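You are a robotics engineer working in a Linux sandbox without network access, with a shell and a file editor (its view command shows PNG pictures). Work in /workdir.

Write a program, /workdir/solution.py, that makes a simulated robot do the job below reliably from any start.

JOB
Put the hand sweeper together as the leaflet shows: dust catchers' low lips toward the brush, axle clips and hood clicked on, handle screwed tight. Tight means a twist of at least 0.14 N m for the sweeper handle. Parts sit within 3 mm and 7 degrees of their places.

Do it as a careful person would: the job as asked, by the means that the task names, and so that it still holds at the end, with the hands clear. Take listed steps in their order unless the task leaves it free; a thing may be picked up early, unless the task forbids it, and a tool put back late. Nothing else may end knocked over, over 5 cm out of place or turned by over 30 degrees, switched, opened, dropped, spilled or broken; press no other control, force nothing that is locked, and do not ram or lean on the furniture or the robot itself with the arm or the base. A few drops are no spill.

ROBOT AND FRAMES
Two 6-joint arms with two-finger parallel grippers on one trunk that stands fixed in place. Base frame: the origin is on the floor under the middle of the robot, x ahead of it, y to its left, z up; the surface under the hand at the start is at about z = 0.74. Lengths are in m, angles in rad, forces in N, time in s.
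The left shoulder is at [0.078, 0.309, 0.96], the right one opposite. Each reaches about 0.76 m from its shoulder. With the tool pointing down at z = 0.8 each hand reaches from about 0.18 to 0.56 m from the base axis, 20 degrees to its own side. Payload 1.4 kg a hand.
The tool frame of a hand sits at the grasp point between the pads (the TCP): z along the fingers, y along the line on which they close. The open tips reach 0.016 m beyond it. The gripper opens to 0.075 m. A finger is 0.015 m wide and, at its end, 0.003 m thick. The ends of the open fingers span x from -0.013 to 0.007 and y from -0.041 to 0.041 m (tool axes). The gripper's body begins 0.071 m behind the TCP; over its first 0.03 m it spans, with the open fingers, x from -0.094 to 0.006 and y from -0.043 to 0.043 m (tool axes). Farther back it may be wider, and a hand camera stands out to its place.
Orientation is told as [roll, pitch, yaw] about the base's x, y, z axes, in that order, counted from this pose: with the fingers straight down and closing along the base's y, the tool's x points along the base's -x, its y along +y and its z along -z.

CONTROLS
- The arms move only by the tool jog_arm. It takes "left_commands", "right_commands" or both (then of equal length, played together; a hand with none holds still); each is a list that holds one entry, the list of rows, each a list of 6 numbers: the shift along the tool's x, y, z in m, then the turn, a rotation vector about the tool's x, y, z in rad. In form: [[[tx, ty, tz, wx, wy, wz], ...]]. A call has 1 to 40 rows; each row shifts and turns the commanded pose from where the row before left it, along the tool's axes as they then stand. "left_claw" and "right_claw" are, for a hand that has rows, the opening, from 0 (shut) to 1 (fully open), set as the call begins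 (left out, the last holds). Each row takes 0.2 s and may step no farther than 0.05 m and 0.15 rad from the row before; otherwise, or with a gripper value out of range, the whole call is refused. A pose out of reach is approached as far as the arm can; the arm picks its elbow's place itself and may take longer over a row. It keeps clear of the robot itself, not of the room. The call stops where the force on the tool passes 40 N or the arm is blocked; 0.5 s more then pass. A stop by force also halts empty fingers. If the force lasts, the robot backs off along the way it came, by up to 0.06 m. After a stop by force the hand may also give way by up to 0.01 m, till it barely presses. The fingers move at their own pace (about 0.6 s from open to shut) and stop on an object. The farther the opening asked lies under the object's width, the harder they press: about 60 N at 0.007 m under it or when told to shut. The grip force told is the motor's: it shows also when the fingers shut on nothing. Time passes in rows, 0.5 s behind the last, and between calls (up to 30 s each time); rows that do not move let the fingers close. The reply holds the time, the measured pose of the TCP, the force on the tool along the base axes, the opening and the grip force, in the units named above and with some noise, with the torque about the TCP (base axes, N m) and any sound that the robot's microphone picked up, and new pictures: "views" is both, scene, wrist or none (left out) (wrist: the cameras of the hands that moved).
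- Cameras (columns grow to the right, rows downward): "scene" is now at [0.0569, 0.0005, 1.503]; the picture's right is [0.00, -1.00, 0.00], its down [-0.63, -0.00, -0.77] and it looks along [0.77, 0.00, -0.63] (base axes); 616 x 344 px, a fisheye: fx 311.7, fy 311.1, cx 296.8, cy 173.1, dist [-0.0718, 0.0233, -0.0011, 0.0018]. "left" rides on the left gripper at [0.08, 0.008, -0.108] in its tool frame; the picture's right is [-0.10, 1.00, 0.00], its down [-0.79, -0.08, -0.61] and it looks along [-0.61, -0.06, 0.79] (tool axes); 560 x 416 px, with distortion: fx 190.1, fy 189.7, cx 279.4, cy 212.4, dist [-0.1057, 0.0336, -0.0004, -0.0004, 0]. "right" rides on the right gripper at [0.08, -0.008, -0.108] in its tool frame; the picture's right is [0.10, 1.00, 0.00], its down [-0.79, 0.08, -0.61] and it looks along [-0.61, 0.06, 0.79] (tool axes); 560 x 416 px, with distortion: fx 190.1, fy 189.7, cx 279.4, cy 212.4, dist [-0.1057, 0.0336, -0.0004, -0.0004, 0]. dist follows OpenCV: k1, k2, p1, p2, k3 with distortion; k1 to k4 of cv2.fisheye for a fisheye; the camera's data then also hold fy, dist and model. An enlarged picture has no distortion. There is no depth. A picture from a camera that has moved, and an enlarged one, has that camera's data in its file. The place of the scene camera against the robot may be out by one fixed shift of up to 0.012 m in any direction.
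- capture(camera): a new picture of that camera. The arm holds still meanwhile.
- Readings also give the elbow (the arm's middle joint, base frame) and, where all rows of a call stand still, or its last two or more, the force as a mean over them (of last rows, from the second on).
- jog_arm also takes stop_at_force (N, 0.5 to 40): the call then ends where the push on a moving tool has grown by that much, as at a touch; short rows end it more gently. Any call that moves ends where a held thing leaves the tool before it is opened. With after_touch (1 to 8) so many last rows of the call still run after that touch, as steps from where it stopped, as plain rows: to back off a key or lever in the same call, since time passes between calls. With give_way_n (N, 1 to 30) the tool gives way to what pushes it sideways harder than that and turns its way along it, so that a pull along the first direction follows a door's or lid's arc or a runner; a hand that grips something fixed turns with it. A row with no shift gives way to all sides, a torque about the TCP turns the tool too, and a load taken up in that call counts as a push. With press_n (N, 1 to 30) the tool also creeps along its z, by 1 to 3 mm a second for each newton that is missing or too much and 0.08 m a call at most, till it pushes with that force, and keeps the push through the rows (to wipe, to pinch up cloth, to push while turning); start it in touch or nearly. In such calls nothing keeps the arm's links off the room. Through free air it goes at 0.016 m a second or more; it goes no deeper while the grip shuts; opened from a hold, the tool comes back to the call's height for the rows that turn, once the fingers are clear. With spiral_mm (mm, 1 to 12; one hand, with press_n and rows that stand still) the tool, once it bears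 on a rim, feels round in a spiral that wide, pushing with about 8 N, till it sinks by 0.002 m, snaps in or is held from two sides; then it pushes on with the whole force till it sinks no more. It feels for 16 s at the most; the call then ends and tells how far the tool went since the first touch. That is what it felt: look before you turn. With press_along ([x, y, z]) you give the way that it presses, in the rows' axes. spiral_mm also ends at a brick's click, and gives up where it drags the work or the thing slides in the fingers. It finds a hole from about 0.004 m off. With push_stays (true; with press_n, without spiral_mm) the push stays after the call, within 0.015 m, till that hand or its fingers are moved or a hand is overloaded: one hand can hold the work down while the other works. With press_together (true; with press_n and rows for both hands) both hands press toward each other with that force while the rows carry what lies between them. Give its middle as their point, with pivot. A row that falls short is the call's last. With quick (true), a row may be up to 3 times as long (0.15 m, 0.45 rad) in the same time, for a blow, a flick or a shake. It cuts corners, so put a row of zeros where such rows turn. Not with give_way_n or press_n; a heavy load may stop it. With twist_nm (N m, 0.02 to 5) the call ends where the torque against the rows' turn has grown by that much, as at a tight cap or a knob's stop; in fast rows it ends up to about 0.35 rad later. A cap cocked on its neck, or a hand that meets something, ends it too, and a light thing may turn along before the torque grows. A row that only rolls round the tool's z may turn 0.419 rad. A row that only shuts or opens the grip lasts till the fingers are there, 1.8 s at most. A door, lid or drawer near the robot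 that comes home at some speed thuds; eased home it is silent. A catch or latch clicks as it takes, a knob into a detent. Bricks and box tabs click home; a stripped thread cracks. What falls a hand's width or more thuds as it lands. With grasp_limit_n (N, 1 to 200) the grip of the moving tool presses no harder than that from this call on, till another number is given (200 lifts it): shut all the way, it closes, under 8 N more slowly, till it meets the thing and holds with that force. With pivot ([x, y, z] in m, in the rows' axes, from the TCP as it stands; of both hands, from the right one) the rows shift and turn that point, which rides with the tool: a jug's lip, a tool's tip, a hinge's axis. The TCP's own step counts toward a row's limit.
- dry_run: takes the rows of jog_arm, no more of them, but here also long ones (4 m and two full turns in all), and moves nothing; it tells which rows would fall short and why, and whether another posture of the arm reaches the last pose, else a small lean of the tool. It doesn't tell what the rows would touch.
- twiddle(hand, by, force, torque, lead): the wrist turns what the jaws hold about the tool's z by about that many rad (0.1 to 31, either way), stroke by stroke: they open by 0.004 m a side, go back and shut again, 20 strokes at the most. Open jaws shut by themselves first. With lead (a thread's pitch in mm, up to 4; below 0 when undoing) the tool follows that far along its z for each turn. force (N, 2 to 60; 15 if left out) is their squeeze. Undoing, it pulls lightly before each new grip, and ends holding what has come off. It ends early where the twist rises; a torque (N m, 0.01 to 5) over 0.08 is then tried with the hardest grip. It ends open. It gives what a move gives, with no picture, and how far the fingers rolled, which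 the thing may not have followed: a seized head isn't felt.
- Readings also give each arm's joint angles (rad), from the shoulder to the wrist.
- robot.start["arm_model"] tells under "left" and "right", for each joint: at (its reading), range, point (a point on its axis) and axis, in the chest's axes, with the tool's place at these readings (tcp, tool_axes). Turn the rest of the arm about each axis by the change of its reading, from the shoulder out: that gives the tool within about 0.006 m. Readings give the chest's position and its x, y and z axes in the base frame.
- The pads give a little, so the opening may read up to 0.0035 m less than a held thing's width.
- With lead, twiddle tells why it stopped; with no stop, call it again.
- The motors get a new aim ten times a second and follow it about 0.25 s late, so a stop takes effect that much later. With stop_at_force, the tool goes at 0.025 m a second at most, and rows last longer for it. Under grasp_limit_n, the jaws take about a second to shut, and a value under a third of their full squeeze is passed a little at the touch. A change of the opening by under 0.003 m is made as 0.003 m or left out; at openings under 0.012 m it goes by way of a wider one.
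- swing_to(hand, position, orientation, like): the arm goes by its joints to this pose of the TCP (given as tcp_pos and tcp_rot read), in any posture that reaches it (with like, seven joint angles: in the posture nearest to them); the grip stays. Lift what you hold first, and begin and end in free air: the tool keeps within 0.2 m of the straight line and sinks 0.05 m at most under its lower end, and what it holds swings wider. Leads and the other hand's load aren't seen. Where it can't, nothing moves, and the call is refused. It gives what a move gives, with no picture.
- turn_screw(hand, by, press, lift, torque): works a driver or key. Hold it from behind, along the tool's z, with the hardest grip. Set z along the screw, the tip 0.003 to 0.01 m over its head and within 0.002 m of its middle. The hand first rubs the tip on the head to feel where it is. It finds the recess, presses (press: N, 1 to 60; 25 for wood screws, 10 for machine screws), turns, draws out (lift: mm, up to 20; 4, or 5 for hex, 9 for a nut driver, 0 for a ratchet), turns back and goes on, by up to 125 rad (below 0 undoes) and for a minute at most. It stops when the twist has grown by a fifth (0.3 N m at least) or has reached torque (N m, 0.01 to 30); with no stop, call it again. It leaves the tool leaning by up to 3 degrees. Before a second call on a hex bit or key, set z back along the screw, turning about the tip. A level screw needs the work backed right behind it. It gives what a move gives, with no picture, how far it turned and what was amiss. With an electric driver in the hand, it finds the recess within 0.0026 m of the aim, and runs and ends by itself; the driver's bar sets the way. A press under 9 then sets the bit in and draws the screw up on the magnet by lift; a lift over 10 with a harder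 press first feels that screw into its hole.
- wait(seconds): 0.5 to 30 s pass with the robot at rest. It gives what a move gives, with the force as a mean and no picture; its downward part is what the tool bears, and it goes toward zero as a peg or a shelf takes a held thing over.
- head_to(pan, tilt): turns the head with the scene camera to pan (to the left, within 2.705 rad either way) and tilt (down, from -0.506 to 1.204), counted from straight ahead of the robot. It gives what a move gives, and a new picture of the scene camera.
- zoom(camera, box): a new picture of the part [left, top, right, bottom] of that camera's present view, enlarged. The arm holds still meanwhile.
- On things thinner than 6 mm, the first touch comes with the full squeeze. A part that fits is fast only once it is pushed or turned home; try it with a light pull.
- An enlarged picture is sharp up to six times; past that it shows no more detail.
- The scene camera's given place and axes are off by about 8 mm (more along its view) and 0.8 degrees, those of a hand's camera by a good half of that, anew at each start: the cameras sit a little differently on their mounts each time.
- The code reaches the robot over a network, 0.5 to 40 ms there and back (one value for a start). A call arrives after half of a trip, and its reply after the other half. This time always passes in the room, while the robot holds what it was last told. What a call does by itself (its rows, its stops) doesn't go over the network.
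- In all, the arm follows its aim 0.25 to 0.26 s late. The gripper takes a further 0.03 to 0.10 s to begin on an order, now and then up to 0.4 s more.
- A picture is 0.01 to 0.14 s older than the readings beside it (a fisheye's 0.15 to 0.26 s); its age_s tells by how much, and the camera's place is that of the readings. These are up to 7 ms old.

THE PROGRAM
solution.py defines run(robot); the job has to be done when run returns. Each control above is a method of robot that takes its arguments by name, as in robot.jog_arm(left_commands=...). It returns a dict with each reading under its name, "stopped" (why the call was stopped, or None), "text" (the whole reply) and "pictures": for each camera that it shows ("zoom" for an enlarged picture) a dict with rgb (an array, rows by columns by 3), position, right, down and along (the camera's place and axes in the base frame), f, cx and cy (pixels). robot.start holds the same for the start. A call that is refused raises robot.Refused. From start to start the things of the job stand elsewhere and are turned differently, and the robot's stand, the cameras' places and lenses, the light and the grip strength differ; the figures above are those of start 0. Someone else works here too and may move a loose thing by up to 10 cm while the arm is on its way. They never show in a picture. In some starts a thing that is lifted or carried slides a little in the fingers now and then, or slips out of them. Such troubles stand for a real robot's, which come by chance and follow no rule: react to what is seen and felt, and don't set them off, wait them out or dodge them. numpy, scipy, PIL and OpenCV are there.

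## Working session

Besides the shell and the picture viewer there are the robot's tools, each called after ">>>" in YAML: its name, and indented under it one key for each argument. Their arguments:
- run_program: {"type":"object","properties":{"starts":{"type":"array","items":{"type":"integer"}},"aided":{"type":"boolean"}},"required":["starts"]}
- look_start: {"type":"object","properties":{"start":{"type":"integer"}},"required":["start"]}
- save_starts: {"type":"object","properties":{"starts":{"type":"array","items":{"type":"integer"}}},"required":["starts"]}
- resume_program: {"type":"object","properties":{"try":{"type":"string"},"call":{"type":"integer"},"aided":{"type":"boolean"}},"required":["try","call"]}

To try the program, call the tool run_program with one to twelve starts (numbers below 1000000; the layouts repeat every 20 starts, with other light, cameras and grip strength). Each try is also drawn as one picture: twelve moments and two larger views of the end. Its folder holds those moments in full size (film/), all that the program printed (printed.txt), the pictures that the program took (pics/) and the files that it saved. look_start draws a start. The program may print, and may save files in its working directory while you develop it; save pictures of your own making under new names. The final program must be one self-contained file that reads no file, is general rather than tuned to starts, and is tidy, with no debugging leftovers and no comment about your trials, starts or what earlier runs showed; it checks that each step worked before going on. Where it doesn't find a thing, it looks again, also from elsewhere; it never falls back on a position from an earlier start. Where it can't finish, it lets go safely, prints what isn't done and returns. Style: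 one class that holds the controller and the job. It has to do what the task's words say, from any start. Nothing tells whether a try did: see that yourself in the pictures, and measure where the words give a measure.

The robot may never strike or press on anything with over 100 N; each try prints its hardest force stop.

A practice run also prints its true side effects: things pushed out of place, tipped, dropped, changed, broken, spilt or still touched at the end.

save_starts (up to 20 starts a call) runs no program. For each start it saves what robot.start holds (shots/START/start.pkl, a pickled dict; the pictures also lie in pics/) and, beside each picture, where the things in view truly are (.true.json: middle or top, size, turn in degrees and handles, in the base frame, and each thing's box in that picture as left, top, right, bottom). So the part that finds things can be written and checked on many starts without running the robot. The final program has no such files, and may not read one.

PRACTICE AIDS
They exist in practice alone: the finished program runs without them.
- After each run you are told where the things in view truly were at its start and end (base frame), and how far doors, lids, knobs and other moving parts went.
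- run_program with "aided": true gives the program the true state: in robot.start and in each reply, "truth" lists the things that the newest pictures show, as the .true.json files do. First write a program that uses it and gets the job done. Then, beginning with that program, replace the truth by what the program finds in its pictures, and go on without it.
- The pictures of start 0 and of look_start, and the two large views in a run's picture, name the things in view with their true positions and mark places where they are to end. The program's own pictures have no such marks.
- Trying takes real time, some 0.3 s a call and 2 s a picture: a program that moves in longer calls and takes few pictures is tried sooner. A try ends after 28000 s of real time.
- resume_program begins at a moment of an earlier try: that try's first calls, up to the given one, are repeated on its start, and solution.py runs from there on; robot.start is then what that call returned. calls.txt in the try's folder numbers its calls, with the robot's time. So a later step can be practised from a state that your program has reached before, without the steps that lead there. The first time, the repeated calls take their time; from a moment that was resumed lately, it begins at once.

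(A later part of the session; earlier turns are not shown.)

```bash
cd /workdir && cat src/c_vision.py
```

```text
# ---------------------------------------------------------------- pictures

FACET = 4.5  # How far the outline of a faceted rod may lie from where a ray meets it.


def view_of(picture):
    """A picture with its lens and the camera's pose as the robot reports it."""
    axes = np.array([picture['right'], picture['down'], picture['along']], float).T
    told = pose(np.array(picture['position']) * 1000, Rotation.from_matrix(axes).as_matrix())
    rgb = np.asarray(picture['rgb'], np.float32)
    return SimpleNamespace(
        rgb=rgb, size=np.array(rgb.shape[1::-1]), told=told, pose=told,
        focal=np.array([picture['f'], picture.get('fy', picture['f'])]),
        centre=np.array([picture['cx'], picture['cy']]),
        model=picture.get('model'), dist=picture.get('dist'), hidden_by=[])


def to_pixels(view, local):
    """Pixels of points given in the camera's axes."""
    flat = local[..., :2] / np.maximum(local[..., 2:], 1e-3)
    r2, k = (flat ** 2).sum(-1, keepdims=True), view.dist
    if view.model == 'fisheye':
        r = np.sqrt(r2) + 1e-9
        t = np.arctan(r)
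        flat = flat * t / r * (1 + k[0] * t ** 2 + k[1] * t ** 4 + k[2] * t ** 6 + k[3] * t ** 8)
    elif view.model:
        mixed = 2 * flat[..., :1] * flat[..., 1:] * [k[2], k[3]] + (r2 + 2 * flat ** 2) * [k[3], k[2]]
        flat = flat * (1 + k[0] * r2 + k[1] * r2 ** 2 + k[4] * r2 ** 3) + mixed
    return flat * view.focal + view.centre


def pixels_of(view, points):
    return to_pixels(view, carry(inverse(view.pose), points))


def inside(view, pixels, margin=3):
    return ((pixels >= margin) & (pixels <= view.size - 1 - margin)).all(-1)


def colours_at(image, pixels):
    flat = pixels.reshape(-1, 2).astype(np.float32)
    count = len(flat)
    flat = np.resize(flat, (count // 1024 + 1, 1024, 2))
    found = cv2.remap(image, flat, None, cv2.INTER_LINEAR, borderMode=cv2.BORDER_REPLICATE)
    return found.reshape(-1, image.shape[2])[:count].reshape(pixels.shape[:-1] + (image.shape[2],))


def colour_changes(paint, normal):
    """Two changes of colour to expect between pairs of surfaces, as shares of their brightness.

    The first holds in even light. The second tells vivid paints from others by hue, whatever the light,
    and lets steel gleam before whatever lies beyond the board.
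    """
    plain = PAINTS[paint]
    shaded = plain * (0.58 + 0.42 * normal[..., 2:])
    even = by_hue = shaded[1] - shaded[0]
    for own, sign in ((0, -1), (1, 1)):
        other, vivid = unit(plain[1 - own]), np.isin(paint[own], VIVID)[:, None]
        hue = plain[own] - (plain[own] * other).sum(1, keepdims=True) * other
        by_hue = np.where(vivid, sign * 1.5 * hue, by_hue)
        even = np.where(vivid & (paint[0] == paint[1])[:, None], 0.6 * even, even)
    shiny = (paint == STEEL) & (paint[::-1] == TABLE)
    gleam = np.where(shiny[1], 1, -1)[:, None] * (1.3 * PAINTS[STEEL] - PAINTS[TABLE])
    by_hue = np.where(shiny.any(0)[:, None], gleam, by_hue)
    return np.stack([even, by_hue], 1) / (np.linalg.norm(shaded.sum(0), axis=1) / 2 + 40)[:, None, None]


def edge_samples(view, bodies, others, spacing=5.0, most=1500):
    """Points on the visible edges of bodies, with the change of colour expected across each."""
    eye, found = view.pose[:3, 3], []
    for form, place in bodies:
        a, b = carry(place, form.edges[:, 0]), carry(place, form.edges[:, 1])
        front = np.einsum('ekc,ec->ek', form.edges[:, 2:] @ place[:3, :3].T, eye - a) > 0
        wanted = np.where(form.smooth, front[:, 0] != front[:, 1], front.any(1))
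        counts = np.linalg.norm(np.cross(unit(a - eye), unit(b - eye)), axis=1) * view.focal[0] / spacing
        counts = (counts + np.arange(len(a)) * 0.618 % 1).astype(int) * wanted
        edge = np.repeat(np.arange(len(a)), counts)
        share = (np.arange(len(edge)) - (np.cumsum(counts) - counts)[edge] + 0.5) / counts[edge]
        found.append(np.c_[a[edge] + share[:, None] * (b - a)[edge], unit(b - a)[edge],
                           np.where(form.smooth[edge], FACET, 0.5)])
    found = np.concatenate(found)
    local = carry(inverse(view.pose), found[:, :3])
    found = found[(local[:, 2] > 0.4 * np.linalg.norm(local, axis=1)) & inside(view, to_pixels(view, local))]
    if len(found) > 3 * most:
        found = found[np.linspace(0, len(found) - 1, 3 * most).astype(int)]
    points, along = found[:, :3], found[:, 3:6]
    distance, sight = np.linalg.norm(points - eye, axis=1), unit(points - eye)
    aside = unit(np.cross(sight, along)) / view.focal[0]
    count = len(points)
    depth, normal, paint, _ = cast(list(bodies) + list(others), eye,
                                   unit(np.concatenate([sight + k * aside for k in (-0.1, 0.1, -1.5, 1.5)])))
    depth, paint, normal = depth.reshape(4, count), paint.reshape(4, count), normal.reshape(4, count, 3)
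    change, beyond = colour_changes(paint[:2], normal[:2]), colour_changes(paint[2:], normal[2:])
    contrast = np.linalg.norm(change, axis=2).max(1)
    wide = (beyond * unit(change)).sum(2).max(1) > 0.6 * contrast
    good = ((np.abs(depth[:2].min(0) - distance) < found[:, 6] + distance / view.focal[0]) & (contrast > 0.12)
            & wide & (paint != UNKNOWN).all(0))
    pixels = pixels_of(view, points[good])
    tangent = unit(pixels_of(view, points[good] + 0.01 * along[good]) - pixels)
    across = tangent[:, ::-1] * [1, -1]
    across *= np.sign((across * (pixels_of(view, points[good] + aside[good]) - pixels)).sum(1))[:, None]
    return SimpleNamespace(points=points[good], pixels=pixels, across=across, change=unit(change[good]),
                           weight=np.minimum(contrast[good] / 0.4, 1))


def edge_candidates(view, samples, reach, blur=0.8):
    """Offsets and strengths of the picture's edges along each sample's normal."""
    steps = np.arange(-reach - 1, reach + 1.01, 0.5)
    along = samples.across[:, ::-1] * [1, -1]
    line = samples.pixels[:, None] + steps[:, None] * samples.across[:, None]
    image = cv2.GaussianBlur(view.rgb, (0, 0), blur)
    colours = sum(colours_at(image, line + k * along[:, None]) for k in (-1.5, 0, 1.5)) / 3
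    slope = np.einsum('nsc,nkc->nsk', colours[:, 2:] - colours[:, :-2], samples.change).max(2)
    left, mid, right = slope[:, :-2], slope[:, 1:-1], slope[:, 2:]
    relative = mid / (np.linalg.norm(colours[:, 2:-2], axis=2) + 40) * blur
    strength = np.where((mid > left) & (mid >= right) & (relative > 0.015),
                        relative / (np.abs(relative) + 0.06), 0)
    offset = steps[2:-2] + 0.25 * np.clip((left - right) / np.minimum(left - 2 * mid + right, -1e-6), -1, 1)
    best = np.argsort(-strength, axis=1)[:, :6]
    return np.take_along_axis(offset, best, 1), np.take_along_axis(strength, best, 1)


def pixel_motion(view, points, pivot):
    """How the pixels of points move with a small shift and turn along the axes of pivot."""
    base, columns = pixels_of(view, points), []
    for k in range(6):
        nudge = pivot @ screw(np.eye(6)[k] * 0.01) @ inverse(pivot)
        columns.append((pixels_of(view, carry(nudge, points)) - base) / 0.01)
    return np.stack(columns, -1)


def moved(bodies, motion):
    return [(form, motion @ place) for form, place in bodies]


def rough_fit(view, bodies, others, pivot, spread, guesses=3):
    """Rigid motions of bodies, within spread, that lay their edges roughly on the picture's."""
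    samples = edge_samples(view, bodies, others, 6.0)
    if len(samples.points) < 15:
        return [np.eye(4)]
    some = np.linspace(0, len(samples.points) - 1, min(len(samples.points), 350)).astype(int)
    motion = pixel_motion(view, samples.points[some], pivot) * spread
    flat = motion.reshape(-1, 6)
    sizes, ways = np.linalg.eigh(flat.T @ flat / len(some))
    sizes = np.sqrt(np.maximum(sizes, 1e-6))
    change = unit(samples.change[some].sum(1))
    wanted = (samples.across[some, :, None] * change[:, None]).reshape(-1, 6).astype(np.float32)
    chance = np.random.default_rng(0)
    found, width = np.zeros((1, 6)), np.ones(6)
    for blur, count, keep in ((5, 4000, 30), (3.5, 2000, 20), (2.2, 1500, 12), (1.4, 1200, 12)):
        image = cv2.GaussianBlur(view.rgb, (0, 0), blur)
        scale = blur / 8 / (np.linalg.norm(image, axis=2, keepdims=True) + 40)
        slopes = np.dstack([cv2.Sobel(image, -1, 1, 0), cv2.Sobel(image, -1, 0, 1)]) * scale
        trials = np.r_[found, found[np.arange(count) % len(found)]
                       + (chance.normal(size=(count, 6)) * width) @ ways.T]
        at = np.rint(samples.pixels[some] + (trials @ flat.T).reshape(len(trials), -1, 2)).astype(int)
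        at = np.clip(at, 0, view.size - 1)
        slope = np.einsum('knc,nc->kn', slopes[at[..., 1], at[..., 0]], wanted)
        score = (slope / (np.abs(slope) + 0.04)) @ samples.weight[some] / samples.weight[some].sum()
        order, found = np.argsort(0.002 * (trials ** 2).sum(1) - score), []
        for trial in trials[order[:400]]:
            if len(found) < keep and all(norm((trial - other) @ ways * sizes) > blur for other in found):
                found.append(trial)
        found, width = np.array(found), np.minimum(0.7, 0.5 * blur / sizes)
    return [pivot @ screw(trial * spread) @ inverse(pivot) for trial in found[:guesses]]


def match(candidates, expected, width):
    """The likeliest edge for each sample, as its offset and a weight."""
    offset, strength = candidates
    worth = strength / (1 + ((offset - expected[:, None]) / width) ** 2) ** 2
    best = worth.argmax(1)[:, None]
    return np.take_along_axis(offset, best, 1)[:, 0], np.take_along_axis(worth, best, 1)[:, 0]


def fine_fit(views, bodies, others, pivot, spread, motion=np.eye(4), reaches=(6, 3), spacing=4.0):
    """The rigid motion of bodies that lays their edges on those of the pictures.

    spread is how far they may be from where they are given, along and about the axes of pivot.
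    The result tells the motion, the share of the edges that were found, and the covariance that is left.
    """
    result = SimpleNamespace(motion=motion, share=0.0, count=0, doubt=np.diag(np.square(spread)))
    prior = np.diag(1 / np.square(spread))
    for reach in reaches:
        rows, weights, offsets, strengths = [], [], [], []
        for view in views:
            samples = edge_samples(view, moved(bodies, motion), others + view.hidden_by, spacing)
            if len(samples.points):
                rows.append(np.einsum('nck,nc->nk', pixel_motion(view, samples.points, motion @ pivot),
                                      samples.across))
                offset, strength = edge_candidates(view, samples, reach)
                offsets.append(offset)
                strengths.append(strength)
                weights.append(samples.weight)
        if sum(map(len, rows)) < 8:
            return result
        rows, weights = np.concatenate(rows), np.concatenate(weights)
        candidates = np.concatenate(offsets), np.concatenate(strengths)
        so_far, step = screw_of(inverse(pivot) @ motion @ pivot), np.zeros(6)
        for width in np.geomspace(reach, 0.9, 9):
            offset, worth = match(candidates, rows @ step, width)
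            weighted = rows.T * worth * weights / (1 + width)
            step = np.linalg.solve(weighted @ rows + prior, weighted @ offset - prior @ so_far)
        motion = screw(screw_of(motion @ pivot @ screw(step) @ inverse(pivot)))
        near = (np.abs(candidates[0] - (rows @ step)[:, None]) < 1.2) & (candidates[1] > 0.3)
        result = SimpleNamespace(motion=motion, share=near.any(1) @ weights / weights.sum(), count=len(rows),
                                 doubt=np.linalg.inv(weighted @ rows + prior))
    return result


def wide_fit(view, bodies, others, pivot, spread):
    """The best fit from several rough guesses."""
    guesses = [np.eye(4)] + rough_fit(view, bodies, others + view.hidden_by, pivot, spread)
    best = max((fine_fit([view], bodies, others, pivot, spread, guess, (6,), 7.0) for guess in guesses),
               key=lambda fit: fit.share)
    return fine_fit([view], bodies, others, pivot, spread, best.motion, (5, 3))


def rays_of(view, pixels):
    """Directions, over the board, in which a camera sees these pixels."""
    flat = (pixels - view.centre) / view.focal
    for _ in range(12 if view.model else 0):
        flat = np.clip(flat + (pixels - to_pixels(view, np.c_[flat, np.ones(len(flat))])) / view.focal, -3, 3)
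    return unit(np.c_[flat, np.ones(len(flat))]) @ view.pose[:3, :3].T


def tint(rgb):
    """Colour coordinates in which shade counts for little."""
    red, green, blue = np.moveaxis(np.log(np.asarray(rgb, float) + 8), -1, 0)
    return np.stack([1.5 * (red - green), blue - green, 0.3 * green], -1)


def paint_map(view, bodies, step):
    """For every step-th pixel: the paint seen there, and the place, paint and body that are expected."""
    grid = np.stack(np.meshgrid(*[np.arange(0, size, step) for size in view.size]), -1)
    rays = rays_of(view, grid.reshape(-1, 2))
    depth, normal, paint, owner = cast(bodies + view.hidden_by, view.pose[:3, 3], rays)
    colours = cv2.GaussianBlur(view.rgb, (0, 0), 0.8)[::step, ::step].reshape(-1, 3)
    wood = (paint == WOOD) & (normal[:, 2] > 0.9)
    if wood.sum() > 200:
        colours = colours * PAINTS[WOOD] / np.median(colours[wood], axis=0)
    apart = np.linalg.norm(tint(colours)[:, None] - tint([rgb for _, rgb in PALETTE]), axis=2)
    seen, size = np.array([paint for paint, _ in PALETTE])[apart.argmin(1)], grid.shape[:2]
    seen[wood & (seen == TABLE)] = BLUE
    return SimpleNamespace(seen=seen.reshape(size),
                           places=(view.pose[:3, 3] + depth[:, None] * rays).reshape(size + (3,)),
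                           expected=paint.reshape(size), hidden=(owner >= len(bodies)).reshape(size))


def silhouette(view, form, place, step):
    """A body's outline, filled, at every step-th pixel, and where its upper left corner lies."""
    hulls = [cv2.convexHull((pixels_of(view, carry(place, corners)) / step).astype(np.float32))[:, 0]
             for corners in form.hulls]
    corner = np.floor(np.concatenate(hulls).min(0)) - 1
    image = np.zeros(np.clip(np.concatenate(hulls).max(0) - corner + 3, 1, 600).astype(int)[::-1], np.uint8)
    for hull in hulls:
        cv2.fillConvexPoly(image, np.rint((hull - corner) * 16).astype(np.int32), 1, shift=4)
    return image.astype(np.float32), corner


def sightings(view, sort, bodies, step=3):
    """Poses, the likeliest first, in which a part of this kind would explain paint that bodies don't."""
    paints = paint_map(view, bodies, step)
    explained = cv2.dilate(np.isin(paints.expected, sort.paints).astype(np.uint8), np.ones((3, 3))) > 0
    open_ = ~explained & ~paints.hidden
    mask = np.isin(paints.seen, sort.paints) & open_ & (np.abs(paints.places[..., :2]) < SEARCHED).all(2)
    mask = cv2.morphologyEx(mask.astype(np.uint8), cv2.MORPH_OPEN, np.ones((2, 2)))
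    votes = np.where(mask > 0, 1, np.where(open_, -0.7, 0)).astype(np.float32)
    count, blobs = cv2.connectedComponents(cv2.dilate(mask, np.ones((5, 5))))
    sizes = np.bincount(blobs[mask > 0], minlength=count)
    eye, found = view.pose[:3, 3], []
    for blob in np.argsort(-sizes)[:4]:
        if sizes[blob] < 12:
            break
        chosen = (blobs == blob) & (mask > 0)
        rows, columns = np.nonzero(chosen)
        middle = np.median(paints.places[chosen], axis=0)
        floor = max(middle[2], 0)
        for lie in sort.lies + sort.leaning:
            for yaw in range(0, 1 if sort.spin and abs(lie[2, sort.spin]) == 1 else sort.period, 6):
                place = shifted(turned(lie, Z * yaw), [*middle[:2], floor])
                image, corner = silhouette(view, sort.form, place, step)
                high, wide = image.shape
                if image.sum() < 4:
                    continue
                window = np.pad(votes, ((high, high), (wide, wide)))[rows.min():rows.max() + 2 * high,
                                                                     columns.min():columns.max() + 2 * wide]
                _, score, _, at = cv2.minMaxLoc(cv2.matchTemplate(window, image, cv2.TM_CCORR))
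                slide = (np.array(at) + [columns.min() - wide, rows.min() - high] - corner) * step
                ray = rays_of(view, pixels_of(view, place[None, :3, 3]) + slide)[0]
                place[:3, 3] = eye + ray * (place[2, 3] - eye[2]) / min(ray[2], -0.05)
                found.append((score / math.sqrt(image.sum()), score / image.sum(), place))
    return [place for _, cover, place in sorted(found, key=lambda item: -item[0]) if cover > 0.15]


def rested(view, form, place, bodies):
    """A pose slid along the line of sight till the body lies on the others."""
    up = view.pose[:3, 3] - place[:3, 3]
    up /= up[2]
    place = shifted(place, up * (TABLE_TOP - carry(place, form.dots)[:, 2].min()))
    for _ in range(45):
        dots = carry(place, form.dots)
        if clearance(bodies, np.r_[dots, dots + 4 * Z], 0, 1) > -2.5:
            break
        place = shifted(place, 2 * up)
    return place


def weighed(fit, place, bonus=0.0):
    fit.pose, fit.worth = fit.motion @ place, (fit.share + bonus) * min(fit.count, 400) ** 0.2
    return fit


def fit_part(view, sort, place, bodies, shift, tilt):
    """A part's pose in a picture, from a guess that may be out by shift mm and, about its own axes, tilt degrees."""
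    spread = np.r_[np.broadcast_to(shift, 3), np.broadcast_to(tilt, 3)].astype(float)
    if sort.spin is not None:
        spread[3 + sort.spin] = 0.01
    return weighed(wide_fit(view, [(sort.form, place)], bodies, place, spread), place)


def laid_flat(eye, sort, place):
    """The pose, on the same line of sight from eye, in which a part would lie flat on the board or the table."""
    place = rolled(sort, place)
    lie = max(sort.lies, key=lambda lie: lie[2, :3] @ place[2, :3])
    (a, b), (c, d) = place[:2, :3] @ lie[:2, :3].T
    middle = carry(place, sort.form.middle)
    lie = turned(lie, Z * math.degrees(math.atan2(c - b, a + d)))
    height = carry(lie, sort.form.middle)[2] + TABLE_TOP * (np.abs(middle[:2]) > BOARD_HALF).any()
    return shifted(lie, eye + (middle - eye) * (height - eye[2]) / (middle[2] - eye[2]) - carry(lie, sort.form.middle))


def fit_loose(view, sort, place, bodies, spread):
    """The best fit of a loose part: lying flat, which is likelier, or leaning on something."""
    fits, tried = [fit_part(view, sort, place, bodies, spread, (*sort.lean, spread))], []
    for flat in (laid_flat(view.pose[:3, 3], sort, guess) for guess in (fits[0].pose, place)):
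        if all(norm(gap(flat, other)) > 2 for other in tried):
            tried.append(flat)
            fit = wide_fit(view, [(sort.form, flat)], bodies, pose(flat[:3, 3]), [spread, spread, .4, .7, .7, spread])
            dots = carry(fit.motion @ flat, sort.form.dots)
            fits.append(weighed(fit, flat, 0.07 if clearance(bodies, dots, 0, 1) > -2 else -0.1))
    return max(fits, key=lambda fit: fit.worth)


def spot(view, sort, bodies, hint=None):
    """The best fit of a part of this kind that is in the picture and not among bodies, or None."""
    tried, fits = [], [] if hint is None else [fit_loose(view, sort, hint, bodies, 3.5)]
    for place in sightings(view, sort, bodies)[:60]:
        if len(tried) < 6 and all(norm(gap(place, b)[:3]) > 12 or norm(gap(place, b)[3:]) > 14 for b in tried):
            tried.append(place)
            fits.append(fit_loose(view, sort, rested(view, sort.form, place, bodies), bodies, 3.5))
    for fit in sorted(fits, key=lambda fit: -fit.worth)[:2]:
        fits.append(fit_loose(view, sort, fit.pose, bodies, 3))
    return max(fits, key=lambda fit: fit.worth, default=None)
```

```bash
cd /workdir && cat src/a_geom.py src/b_model.py
```

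```text
"""Puts a hand sweeper together from its kit with two camera-guided arms.

The kit and the hands are modelled as convex solids whose edges are fitted to the cameras' pictures. That tells
where the parts lie, how the hands hold them, and where the hands truly are. Lengths are in mm, joint angles in
rad, all other angles in degrees, and poses are 4 x 4 matrices.
"""
import collections
import contextlib
import functools
import itertools
import math
from types import SimpleNamespace

import cv2
import numpy as np
from scipy.spatial.transform import Rotation

X, Y, Z = np.eye(3)


# ---------------------------------------------------------------- rigid motions

def turn(vector):
    """Rotation matrix of a rotation vector given in degrees."""
    return Rotation.from_rotvec(np.array(vector, float), degrees=True).as_matrix()


def turn_of(matrix):
    """Rotation vector, in degrees, of a rotation matrix or a pose."""
    return Rotation.from_matrix(matrix[:3, :3]).as_rotvec(degrees=True)


def pose(place=(0, 0, 0), axes=np.eye(3)):
    result = np.eye(4)
    result[:3, :3], result[:3, 3] = axes, place
    return result


def inverse(a):
    return pose(-a[:3, :3].T @ a[:3, 3], a[:3, :3].T)


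def carry(a, points):
    return np.asarray(points, float) @ a[:3, :3].T + a[:3, 3]


def shifted(a, shift):
    return pose(a[:3, 3] + shift, a[:3, :3])


def turned(a, vector, about=None):
    """Pose a, turned by a rotation vector about a point (its own origin if none)."""
    about = a[:3, 3] if about is None else np.asarray(about, float)
    return pose(about, turn(vector)) @ pose(-about) @ a


def screw(six):
    return pose(six[:3], turn(six[3:]))


def screw_of(a):
    return np.r_[a[:3, 3], turn_of(a)]


def gap(a, b):
    """Shift and turn, along the common axes, that take pose a to pose b."""
    return np.r_[b[:3, 3] - a[:3, 3], turn_of(b[:3, :3] @ a[:3, :3].T)]


def unit(v):
    v = np.asarray(v, float)
    return v / (np.linalg.norm(v, axis=-1, keepdims=True) + 1e-12)


def norm(v):
    return float(np.linalg.norm(v))


# ---------------------------------------------------------------- shapes

WOOD, GREY, YELLOW, BLUE, WHITE, RED, BLACK, STEEL, TABLE, UNKNOWN = range(10)
PAINTS = np.array([[170, 140, 100], [98, 103, 112], [210, 175, 45], [55, 92, 145],
                   [180, 180, 176], [170, 50, 50], [36, 36, 38], [135, 135, 135],
                   [105, 125, 145], [90, 90, 90]], float)
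VIVID = (YELLOW, BLUE)
# How the paints look, in light and in shade, once the board is brought to its own colour.
PALETTE = [(WOOD, (170, 140, 100)), (WOOD, (90, 70, 48)), (WHITE, (110, 113, 92)), (WHITE, (190, 195, 160)),
           (YELLOW, (85, 58, 12)), (YELLOW, (200, 158, 50)), (YELLOW, (225, 183, 90)), (RED, (90, 28, 14)),
           (RED, (170, 75, 60)), (RED, (205, 135, 122)), (TABLE, (134, 152, 143)), (TABLE, (80, 94, 92)),
           (BLUE, (35, 42, 60)), (BLUE, (55, 85, 115)), (BLUE, (86, 116, 152)), (BLACK, (30, 26, 22)),
           (BLACK, (42, 42, 36)), (GREY, (88, 90, 86))]


def loft(lower, upper, paint, round_=False, drawn=True):
    """A convex solid between two rings of points. Only drawn solids give edges to fit."""
    lower, upper = np.array(lower, float), np.array(upper, float)
    count = len(lower)
    corners = np.r_[lower, upper]
    low2, up2 = np.roll(lower, -1, 0), np.roll(upper, -1, 0)
    normals = unit(np.r_[np.cross(up2 - lower, upper - low2),
                         [np.cross(lower, low2).sum(0), np.cross(upper, up2).sum(0)]])
    anchors = np.r_[(lower + low2 + upper + up2) / 4, [lower.mean(0), upper.mean(0)]]
    normals *= np.sign(((anchors - corners.mean(0)) * normals).sum(1))[:, None]
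    sides = normals[:count]
    caps = [np.tile(normals[count + i], (count, 1)) for i in (0, 1)]
    edges = np.concatenate([np.stack([lower, low2, sides, caps[0]], 1),
                            np.stack([upper, up2, sides, caps[1]], 1),
                            np.stack([lower, upper, sides, np.roll(sides, 1, 0)], 1)])
    smooth = np.r_[np.zeros(2 * count, bool), np.full(count, round_)]
    keep = slice(None) if drawn else slice(0)
    return SimpleNamespace(planes=np.c_[normals, (normals * anchors).sum(1)], corners=corners,
                           edges=edges[keep], smooth=smooth[keep], paint=paint)


def box(xs, ys, zs, paint, drawn=True):
    ring = [(xs[0], ys[0]), (xs[1], ys[0]), (xs[1], ys[1]), (xs[0], ys[1])]
    return loft(*[[(x, y, z) for x, y in ring] for z in zs], paint, drawn=drawn)


def prism(outline, ys, paint):
    """An outline of (x, z) points, drawn out along y."""
    return loft(*[[(x, y, z) for x, z in outline] for y in ys], paint)


def rod(axis, through, ends, radii, paint, sides=24, drawn=True, rims=(True, True)):
    """A cylinder or cone along axis 0, 1 or 2. rims tells which of its ends show as edges."""
    angles = (np.arange(sides) + 0.5) * 2 * np.pi / sides
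    rings = [np.roll(np.c_[np.full(sides, end), r * np.cos(angles), r * np.sin(angles)], axis, 1)
             + through for end, r in zip(ends, np.broadcast_to(radii, 2))]
    solid = loft(*rings, paint, round_=True)
    keep = np.repeat([*rims, True], sides) & drawn
    solid.edges, solid.smooth = solid.edges[keep], solid.smooth[keep]
    return solid


def around(middle, half):
    return middle - half, middle + half


def shape(solids):
    """Solids packed into arrays for ray casting."""
    most = max(len(s.planes) for s in solids)
    dots = np.concatenate([np.linspace(a, b, int(norm(b - a) / 10) + 2) for s in solids for a, b in s.edges[:, :2]]
                          + [s.corners for s in solids])
    return SimpleNamespace(
        dots=dots[np.unique(np.rint(dots / 3), axis=0, return_index=True)[1]],
        planes=np.array([np.r_[s.planes, np.tile(s.planes[-1], (most - len(s.planes), 1))]
                         for s in solids], np.float32),
        low=np.array([s.corners.min(0) for s in solids], np.float32),
        high=np.array([s.corners.max(0) for s in solids], np.float32),
        middle=(dots.min(0) + dots.max(0)) / 2, hulls=[s.corners for s in solids],
        edges=np.concatenate([s.edges for s in solids]),
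        smooth=np.concatenate([s.smooth for s in solids]),
        paints=np.array([s.paint for s in solids]))


def cast(bodies, origin, rays):
    """Depth, surface normal, paint and body number where rays first meet (shape, pose) bodies.

    What lies right at the origin is a camera's own housing, which hides nothing.
    """
    depth, normal = np.full(len(rays), 1e5), np.tile(Z, (len(rays), 1))
    paint, owner = np.full(len(rays), TABLE), np.full(len(rays), -1)
    for number, (form, place) in enumerate(bodies):
        start = carry(inverse(place), origin).astype(np.float32)
        ways = (rays @ place[:3, :3] + 1e-9).astype(np.float32)
        a, b = (form.low.min(0) - start) / ways, (form.high.max(0) - start) / ways
        near = np.flatnonzero(np.minimum(a, b).max(1).clip(0) <= np.maximum(a, b).min(1))
        enter, leave = np.float32(0), np.float32(1e5)
        for k in range(3):
            a = (form.low[:, k] - start[k]) / ways[near, k, None]
            b = (form.high[:, k] - start[k]) / ways[near, k, None]
            enter, leave = np.maximum(enter, np.minimum(a, b)), np.minimum(leave, np.maximum(a, b))
        ray, solid = np.nonzero(enter <= leave)
        ray = near[ray]
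        slope = np.einsum('pkc,pc->pk', form.planes[solid, :, :3], ways[ray])
        reach = (form.planes[:, :, 3] - form.planes[:, :, :3] @ start)[solid] / (slope + 1e-12)
        entries = np.where(slope < 0, reach, -1e9)
        face, first = entries.argmax(1), entries.max(1)
        hit = (first <= np.where(slope >= 0, reach, 1e9).min(1)) & (first > 35) & (first < depth[ray])
        order = np.flatnonzero(hit)
        order = order[np.argsort(-first[order])]
        ray, solid = ray[order], solid[order]
        depth[ray], paint[ray], owner[ray] = first[order], form.paints[solid], number
        normal[ray] = form.planes[solid, face[order], :3] @ place[:3, :3].T
    return depth, normal, paint, owner


def clearance(bodies, points, radii, far=12.0):
    """The least room between balls and (shape, pose) bodies, told up to far."""
    least, radii = far, np.broadcast_to(radii, len(points))
    for form, place in bodies:
        local, reach = carry(inverse(place), points), far + radii[:, None]
        near = np.flatnonzero(((local > form.low.min(0) - reach) & (local < form.high.max(0) + reach)).all(1))
        local = local[near]
        outside = np.maximum(form.low - local[:, None], local[:, None] - form.high).clip(0)
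        apart = np.linalg.norm(outside, axis=2)
        point, solid = np.nonzero(apart < reach[near])
        if len(point):
            planes = form.planes[solid]
            depth = (np.einsum('pkc,pc->pk', planes[:, :, :3], local[point]) - planes[:, :, 3]).max(1)
            room = np.where(depth > 0, np.maximum(depth, apart[point, solid]), depth)
            least = min(least, float((room - radii[near[point]]).min()))
    return least


# ---------------------------------------------------------------- the kit (mm)
# The board's axes are the working frame: x away from the robot, y to its left, z up from its top.

SIDES = (1, -1)
ORIGIN = (0, 0, 0)
BOARD_HALF = np.array([160, 410])
TABLE_TOP = -9
NEST = (40, 0, 0)
AXLE_HEIGHT = 20.5
WHEEL_STANDS = [(-110.5, y, AXLE_HEIGHT) for y in (90, 30, -30, -90)]
ROLLER_STAND = (-120.5, -265.3, 20.2)
COMB_STANDS = [(-55.1, -265.4, 2), (-15.1, -265.4, 2)]
HANDLE_STAND = (125, -365, 4)
SEARCHED = (200, 500)  # Loose parts are looked for this far from the middle of the board.


def board_shape():
    solids = [box((-160, 160), (-410, 410), (TABLE_TOP, 0), WOOD),
              box((-159, 159), (-409, 409), (-40, -0.5), WOOD, drawn=False),
              box((-260, 420), (-600, 700), (-40, TABLE_TOP), TABLE, drawn=False),
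              box((-68, -2.2), around(-265.4, 85.2), (0, 9.7), WOOD),
              box(around(HANDLE_STAND[0], 20.1), around(HANDLE_STAND[1], 20.1), (0, 15.7), WOOD)]
    cradles = [(stand, 7.5, 13.6) for stand in WHEEL_STANDS] + [(ROLLER_STAND, 76, 82.2)]
    for s in SIDES:
        for t in SIDES:
            solids += [box((NEST[0] + t * 76.9, NEST[0] + t * 86.3), (s * 85.3, s * 106.7), (0, 9.7), WOOD),
                       box((NEST[0] + t * 51.4, NEST[0] + t * 72.8), (s * 110.7, s * 120.2), (0, 9.7), WOOD),
                       box(around(60 + t * 25, 11.7), (-245 + s * 45.4, -245 + s * 66), (0, 7.3), WOOD)]
        for (x, y, _), inner, outer in cradles:
            ys = (y + s * inner, y + s * outer)
            solids.append(box(around(x, 9.7), ys, (0, 17.5), WOOD))
            solids += [box((x + t * 4.5, x + t * 9.7), ys, (17.5, 22.6), WOOD) for t in SIDES]
    return shape(solids)


def frame_shape():
    solids = []
    for s in SIDES:
        solids += [box((s * 72.1, s * 76), (-110, 110), (0, 28), GREY),
                   box((s * 30, s * 72.1), (-76, 76), (0, 4), GREY),
                   box((-72.1, 72.1), (s * 107, s * 110), (0, 28), GREY)]
        for ys, notches in (((s * 76, s * 86.1), (-36, 0, 36)), ((s * 102, s * 107), (-36, 36))):
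            solids.append(box((-72.1, 72.1), ys, (0, 17.7), GREY))
            starts = [(-72.1, -72.1)] + [(x + 3.4, x + 5) for x in notches]
            ends = [(x - 3.4, x - 5) for x in notches] + [(72.1, 72.1)]
            for (a, a_top), (b, b_top) in zip(starts, ends):
                solids.append(prism([(a, 17.7), (b, 17.7), (b, 26), (b_top, 28), (a_top, 28), (a, 26)], ys, GREY))
        for t in SIDES:
            peg, ys = (t * 58, s * 81, 0), (s * 71, s * 76)
            solids += [rod(2, peg, (28, 31.8), 2.4, GREY, 12), rod(2, peg, (31.8, 34.6), (2.4, 1.2), GREY, 12),
                       box(around(t * 25, 4.55), ys, (0, 16), GREY)]
            cheek = ((4.55, 16), (1.8, 16), (1.8, 26), (2.9, 28), (4.55, 28))
            solids += [prism([(t * 25 + u * x, z) for x, z in cheek], ys, GREY) for u in SIDES]
    return shape(solids)


def wheel_shape():
    return shape([rod(1, ORIGIN, (-4, 4), 20, BLACK), rod(1, ORIGIN, (-6.6, 6.6), 14.6, WHITE),
                  rod(1, ORIGIN, (-12.3, 12.3), 3, STEEL, 12)]
                 + [rod(1, ORIGIN, (s * 4, s * 6), (20, 18), BLACK) for s in SIDES])


def roller_shape():
    return shape([rod(1, ORIGIN, (-50, 50), 18.5, BLACK, rims=(False, False)),
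                  rod(1, ORIGIN, (-68, 68), 8.1, YELLOW), rod(1, ORIGIN, (-74.9, 74.9), 7.3, BLACK),
                  rod(1, ORIGIN, (-83.6, 83.6), 3, STEEL, 12)]
                 + [rod(1, ORIGIN, (s * 68, s * 69.7), (8.1, 7.35), YELLOW) for s in SIDES]
                 + [rod(1, ORIGIN, (s * 83.6, s * 84.8), (3, 2), STEEL, 12) for s in SIDES])


def clip_shape():
    return shape([box((-68.1, 68.1), (-4.9, 4.9), (0, 5.8), YELLOW),
                  box((-15.8, 15.8), (-2.7, 2.7), (5.8, 24.6), YELLOW)]
                 + [box(around(x, 2.3), (-4, 4), (-3, 0), YELLOW) for x in (-36, 0, 36)]
                 + [rod(2, (s * 58, 0, 0), (-0.02, 5.82), 2.8, BLACK, 12) for s in SIDES])


def comb_shape():
    return shape([box((-1.45, 1.45), (-75.5, 75.5), (8, 17.9), BLUE),
                  box((-1.45, 1.45), (-15.8, 15.8), (17.9, 35.9), BLUE),
                  box((-1, 1), (-70, 70), (0, 8), UNKNOWN, drawn=False)]
                 + [box((-1.45, 1.45), (s * 70, s * 75.4), (0, 8), BLUE) for s in SIDES])


def catcher_shape():
    """Its low lip is at +x."""
    return shape([box((-20.35, 20.35), (-74.9, 74.9), (0, 2), WHITE),
                  box((-20.35, -18), (-74.9, 74.9), (2, 22), WHITE),
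                  box((18, 20.35), (-74.9, 74.9), (2, 6.7), WHITE),
                  box((-17.4, 12), (-2.3, 2.3), (2, 45.9), WHITE)]
                 + [box((-18, 18), (s * 72.6, s * 74.9), (2, 22), WHITE) for s in SIDES])


def hood_shape():
    rings = [[(x, y, z), (-x, y, z), (-x, -y, z), (x, -y, z)] for x, y, z in ((79.4, 113.9, 0.5), (78.4, 112.3, 36.8))]
    return shape([loft(*rings, RED), rod(2, ORIGIN, (36.8, 56.5), 13.8, BLACK, rims=(True, False)),
                  rod(2, ORIGIN, (56.5, 56.6), 13.8, STEEL), rod(2, ORIGIN, (56.6, 56.65), 7.2, BLACK)])


def handle_shape():
    """From the tip of its thread upward."""
    profile = [((0, 2), (3.3, 4.8), BLACK, (True, False)), ((2, 12), 4.8, BLACK, (False, False)),
               ((12, 23), 11, STEEL, (True, False)), ((23, 27.5), (11, 8), STEEL, (False, False)),
               ((27.5, 53), 8, STEEL, (False, False)), ((53, 56), (12.2, 13.2), BLACK, (True, False)),
               ((56, 128), 13.2, BLACK, (False, False)), ((128, 133), (13.2, 9.6), BLACK, (False, True))]
    return shape([rod(2, ORIGIN, ends, radii, paint, rims=rims) for ends, radii, paint, rims in profile])


# ---------------------------------------------------------------- hands and arms

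DOWN = np.diag([-1.0, 1.0, -1.0])
PAD = np.array([-2.0, 0.0, 10.0])  # The middle of the pads, in the tool's axes.
FINGER_FRONT = 6.5
FINGER_CUTS = np.array([(16, -6.8, 2.45), (-11.5, -26.5, 7.35), (-38, -43, 18.4), (-60, -93, 27.4)])  # z, back, thick
FRICTION = np.array([7.5, 11.0, 8.5, 6.5, 5.5, 5.0]) / 1000  # How far each joint trails its aim.
BACKLASH = 0.004
STIFFNESS = np.array([80.0, 80.0, 80.0, 10.0, 10.0, 10.0])  # N m per rad
JOINT_LOW = np.array([-2.5, -1.5, 0.2, -1.27, -1.5, -2.04])
JOINT_HIGH = np.array([2.5, 2.0, 2.75, 1.76, 1.5, 2.04])


@functools.lru_cache(maxsize=64)
def hand_shape(opening):
    solids = [box((-94, 10), (-46, 46), (-101, -62), UNKNOWN, drawn=False),
              rod(2, (-44.5, 0, 0), (-270, -101), 42, UNKNOWN, 12, drawn=False),
              box((-15, 85), (-14, 14), (-142, -116), UNKNOWN, drawn=False),
              box((72, 110), (-24, 24), (-138, -109), UNKNOWN, drawn=False)]
    for s in SIDES:
        inner = s * (opening / 2 + 0.23)
        rings = [[(FINGER_FRONT, inner, z), (FINGER_FRONT, inner + s * thick, z),
                  (back, inner + s * thick, z), (back, inner, z)] for z, back, thick in FINGER_CUTS]
        solids += [loft(a, b, BLACK) for a, b in zip(rings, rings[1:])]
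        solids.append(box((-94, 10), (inner - s * 3, inner + s * 28), (-72, -52), UNKNOWN, drawn=False))
    return shape(solids)


@functools.lru_cache(maxsize=None)
def hand_balls(opening):
    """Centres and radii of balls that cover the hand, in the tool's axes."""
    balls = [(86, y, -116, 15) for y in (-14, -5, 5, 14)] + [(x, 0, -122, 12) for x in range(0, 80, 15)]
    balls += [(-44.5, 0, -125, 46), (-44.5, 0, -166, 68), (-44.5, 0, -215, 50), (-44.5, 0, -260, 44)]
    balls += [(x, y, z, 11) for x in np.linspace(-87, 0, 7) for y in np.linspace(-38, 38, 6) for z in (-72, -95)]
    for z in (16, 14, 11, 8, 4, 0, -5, -11, -18, -25, -32, -39, -46, -53, -60, -68):
        back, thick = (np.interp(-z, -FINGER_CUTS[:, 0], FINGER_CUTS[:, k]) for k in (1, 2))
        balls += [(x, s * (opening / 2 + out), z, max(-z - 5, 0) / 15) for s in SIDES for out in (0, thick)
                  for x in np.linspace(back, FINGER_FRONT, 4 + int(-back / 12))]
    balls = np.array(balls, float)
    return balls[:, :3], balls[:, 3]


TIPS = hand_balls(0)[0][:, 2] > 5
JAW_PLAY = 13  # The fingers open this much wider than a part.


def first_joint(side):
    return np.array([60.0, 300.0 if side == 'left' else -300.0, 960.0])


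def joints_of(side, tool):
    """The six joint angles for a tool pose in the base frame, and how far the arm stretches for it."""
    x, y, z = tool[:3, :3].T
    wrist = tool[:3, 3] - 166.1 * z - 44.5 * x - first_joint(side)
    swing = math.atan2(wrist[1], wrist[0])
    out = np.array([math.cos(swing), math.sin(swing), 0])
    pitch = math.atan2(z @ out, z[2]) % math.tau
    far, high = wrist @ out - 20 - 74 * math.sin(pitch), wrist[2] - 74 * math.cos(pitch)
    stretch = math.hypot(far, high)
    elbow = math.acos(max(-1, min(0.975, (stretch ** 2 - 264 ** 2 - 252.2 ** 2) / (2 * 264 * 252.2))))
    shoulder = math.atan2(far, high) - math.atan2(252.2 * math.sin(elbow), 264 + 252.2 * math.cos(elbow))
    hinge = Z * math.sin(pitch) - out * math.cos(pitch)
    aside = math.asin(max(-1, min(1, z[1] * out[0] - z[0] * out[1])))
    return np.array([swing, shoulder, elbow, pitch - shoulder - elbow, aside,
                     math.atan2(-y @ hinge, -x @ hinge)]), stretch


def tool_of(side, joints):
    a = np.degrees(joints)
    links = ((first_joint(side), Z), (20 * X, Y), (264 * Z, Y), (252.2 * Z, Y), (74 * Z, -X), (166.1 * Z, -Z))
    turns = turn([axis * angle for (_, axis), angle in zip(links, a)])
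    tool = np.eye(4)
    for (offset, _), axes in zip(links, turns):
        tool = tool @ pose(offset, axes)
    return tool @ pose(44.5 * X)


def trunk_room(side, joints):
    """How near the hand's camera and body come to the space that the robot keeps clear round its trunk."""
    centres = carry(tool_of(side, joints), [(87, 0, -117), (-49, 0, -78)])
    beyond = np.c_[centres[:, 0], np.abs(centres[:, 1]), centres[:, 2]] - (159, 276, 853)
    return (np.linalg.norm(beyond.clip(0), axis=1) - (17, 70)).min()


def give(side, joints, point, push):
    """How far the aim must lie beyond the springy joints for a point of the tool to push upward (N)."""
    tool = tool_of(side, joints) @ pose(point)
    rates = np.array([gap(tool, tool_of(side, joints + nudge) @ pose(point)) for nudge in np.eye(6) * 1e-5]) * 1e5
    return push * rates[:, 2] / 1000 / STIFFNESS


# ---------------------------------------------------------------- kinds of parts

PITCHES = (-20, -10, 0, 10, 20, 30, 40, 48)
FIRST_TURN = 30  # The handle is turned this far into its thread before it is let go.
HALF_TURN = pose(axes=turn(180 * Z))


def grasps(deepest, closing, approach, width, final=False, cost=0.0, pitches=PITCHES, liked=15, leeway=25):
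    """Ways to hold a part, each a tool pose in its axes, with the fingertips reaching as far as deepest."""
    found = []
    for y in (closing, -closing):
        for pitch in pitches:
            axes = np.array([np.cross(y, approach), y, approach]).T @ turn(-pitch * Y)
            beyond = max((np.array([x, 0, FINGER_CUTS[0, 0]]) - PAD) @ axes.T @ approach
                         for x in (FINGER_FRONT, FINGER_CUTS[0, 1]))
            found.append(SimpleNamespace(tool=pose(deepest - axes @ PAD - beyond * approach, axes), width=width,
                                         way=approach, final=final, onward=[],
                                         cost=cost + ((pitch - liked) / leeway) ** 2))
    return found


def altered(thing, **changes):
    return SimpleNamespace(**{**vars(thing), **changes})


def eased(form, holds):
    """Holds on the ends of a tab, each moved up the tab till the open fingers clear the bar under it."""
    for hold in holds:
        centres, radii = hand_balls(round(hold.width + JAW_PLAY))
        for up in range(6):
            tool = shifted(hold.tool, up * Z)
            room = clearance([(form, pose())], carry(tool, centres), radii, 3)
            if room == 3:
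                break
        if room > 1.5:
            yield altered(hold, tool=tool, cost=hold.cost + up / 4 + 3 * (3 - room))


def kind(name, form, paints, lies, holds, goals, period=180, spin=None, lean=(3, 3), entry=10, drop=0,
         down=4.3, clicks=False, leaning=(), flat=(), weight=0.0):
    """A kind of part.

    lies are its resting poses on a flat top, period the yaw after which it looks the same, and spin the axis
    that it is round about. goals are its places in the frame. It first meets the frame at entry above them,
    counts as in once the arm reads less than down, and is let go at drop above them. Only final holds can put it
    there. It may tilt by lean from lies, also stand as in leaning, and be laid down as in flat.
    """
    flat, leaning = list(flat or lies[:1]), list(leaning)
    twins = [pose(axes=turn(yaw * Z) @ turn(roll * Y)) for yaw in range(0, 360, 15 if spin == 2 else period)
             for roll in ((0, -15, 15, -30, 30) if spin == 1 else (0,))]
    return SimpleNamespace(**locals())


def lying(height, axis=Z, angle=0):
    return pose((0, 0, height), turn(axis * angle))


WHEEL = kind('wheel', wheel_shape(), [BLACK, GREY, WHITE],
             [lying(20), lying(11.5, X, 70), lying(11.5, X, -70), lying(12.3, X, 90)],
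             grasps((0, 0, 5), Y, -Z, 13.2, final=True, pitches=(0, 10, 20, 30))
             + [hold for s in SIDES for hold in grasps((0, s * 6, 0), X, s * Y, 40, cost=2)],
             [pose((x, y, AXLE_HEIGHT)) for y in (94, -94) for x in (36, -36)],
             spin=1, entry=28, drop=3.5, down=9)
ROLLER = kind('brush roller', roller_shape(), [BLACK, GREY], [lying(18.5)],
              grasps((0, 0, -8), X, -Z, 37, final=True, liked=10),
              [pose((0, 0, AXLE_HEIGHT))], spin=1, entry=15, weight=0.3)
ON_ITS_SIDE = [lying(5.2, X, 96.5), lying(5.2, X, -96.5)]
CLIP = kind('axle clip', clip_shape(), [YELLOW], ON_ITS_SIDE + [lying(7.3)],
            grasps((0, 0, 9), Y, -Z, 5.4, final=True, liked=10, leeway=13)
            + [hold for s in SIDES for x in (-58, -48, 48, 58) for hold in grasps((x, s * 3.4, 2.9), Z, s * Y, 5.8)]
            + [hold for roll, z in ((0, 10), (50, 12), (-50, 12), (90, 15), (-90, 15), (110, 16), (-110, 16))
               for hold in eased(clip_shape(), grasps((0, 2.2 * np.sign(roll), z), X, turn(roll * X) @ -Z, 31.6,
                                                      cost=2 + (z > 15), pitches=PITCHES + (43, 46, 50, 53, 56)))],
            [pose((0, y, 28)) for y in (81, -81)], lean=(14, 3), entry=10, clicks=True,
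            leaning=[lying(5, X, roll) for roll in (62, -62)], flat=ON_ITS_SIDE + [lying(3)])
CATCHER = kind('dust catcher', catcher_shape(), [WHITE], [lying(0)],
               grasps((-2.7, 0, 29), Y, -Z, 4.6, final=True)
               + grasps((-2.7, 0, 29), X, -Z, 29.4, final=True, cost=3),
               [pose((51, 0, 4), turn(180 * Z)), pose((-51, 0, 4))], period=360, lean=(3, 12), entry=31, down=6)
ON_ITS_FACE = [shifted(lying(1.5, Y, s * 90), -s * 18 * X) for s in SIDES]
COMB = kind('brush comb', comb_shape(), [BLUE], ON_ITS_FACE + [lying(0)],
            grasps((0, 0, 21), Y, -Z, 31.6, final=True) + grasps((0, 0, 21), X, -Z, 2.9, final=True, cost=3)
            + [hold for s in SIDES for y in (-50, 50) for hold in grasps((s * 1.7, y, 9), Z, s * X, 17.9, cost=3)]
            + [hold for s in SIDES for hold in eased(comb_shape(), grasps((s * 1.7, 0, 27), Y, s * X, 31.6, cost=2))],
            [pose((x, 0, 16)) for x in (25, -25)], entry=18, drop=1.5, down=5.3, flat=ON_ITS_FACE)
HOOD = kind('hood', hood_shape(), [RED], [lying(0)],
            [hold for yaw in range(0, 180, 30) for hold in
             grasps((0, 0, 39), turn(yaw * Z) @ Y, -Z, 28, final=True, cost=min(yaw, 180 - yaw) / 30,
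                    liked=10, leeway=9)],
            [pose((0, 0, 22))], entry=10, clicks=True, weight=2.1)
HANDLE = kind('handle', handle_shape(), [BLACK, GREY, WHITE], [lying(11, Y, 86)],
              [SimpleNamespace(tool=pose(72 * Z, axes) @ pose((5, 0, -2)), width=26.8, way=axes[:, 2], final=True,
                               onward=[pose(axes=turn(-FIRST_TURN * Z))], cost=((tilt - 55) / 20) ** 2)
               for tilt in (45, 55, 65) for axes in [turn(-tilt * Y) @ DOWN]]
              + [hold for z in (66, 108) for hold in grasps((10, 0, z), Y, X, 26.8, cost=2)],
              [pose((0, 0, 65.8))], period=360, spin=2, lean=(10, 10), entry=13, drop=7.3, down=10,
              leaning=[lying(0)], weight=0.45)
LEAFLET = (WHEEL, ROLLER, CLIP, CATCHER, COMB, HOOD, HANDLE)


def pushed(form, place, touch, step):
    """The pose of a body on a flat top after a point of it has been pushed along by a small step."""
    middle = carry(place, form.middle)
    spread = np.linalg.norm((carry(place, form.dots) - middle)[:, :2], axis=1).mean()
    lever = np.cross(Z, touch - middle) / spread
    slide = np.linalg.solve(np.eye(3) + np.outer(lever, lever), step)
    return shifted(turned(place, Z * math.degrees(lever @ slide / spread), middle), slide)


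def rolled(sort, place, like=None):
    """The same pose of a round part, rolled about its axis to match another pose, or else the way it lies."""
    if sort.spin is None:
        return place
    axis, top = np.eye(3)[sort.spin], sort.lies[0][2, :3]
    wanted, across = (Z if like is None else like[:3, :3] @ top) @ place[:3, :3], np.cross(axis, top)
    return place @ pose(axes=turn(axis * math.degrees(math.atan2(wanted @ across, wanted @ np.cross(across, axis)))))
```

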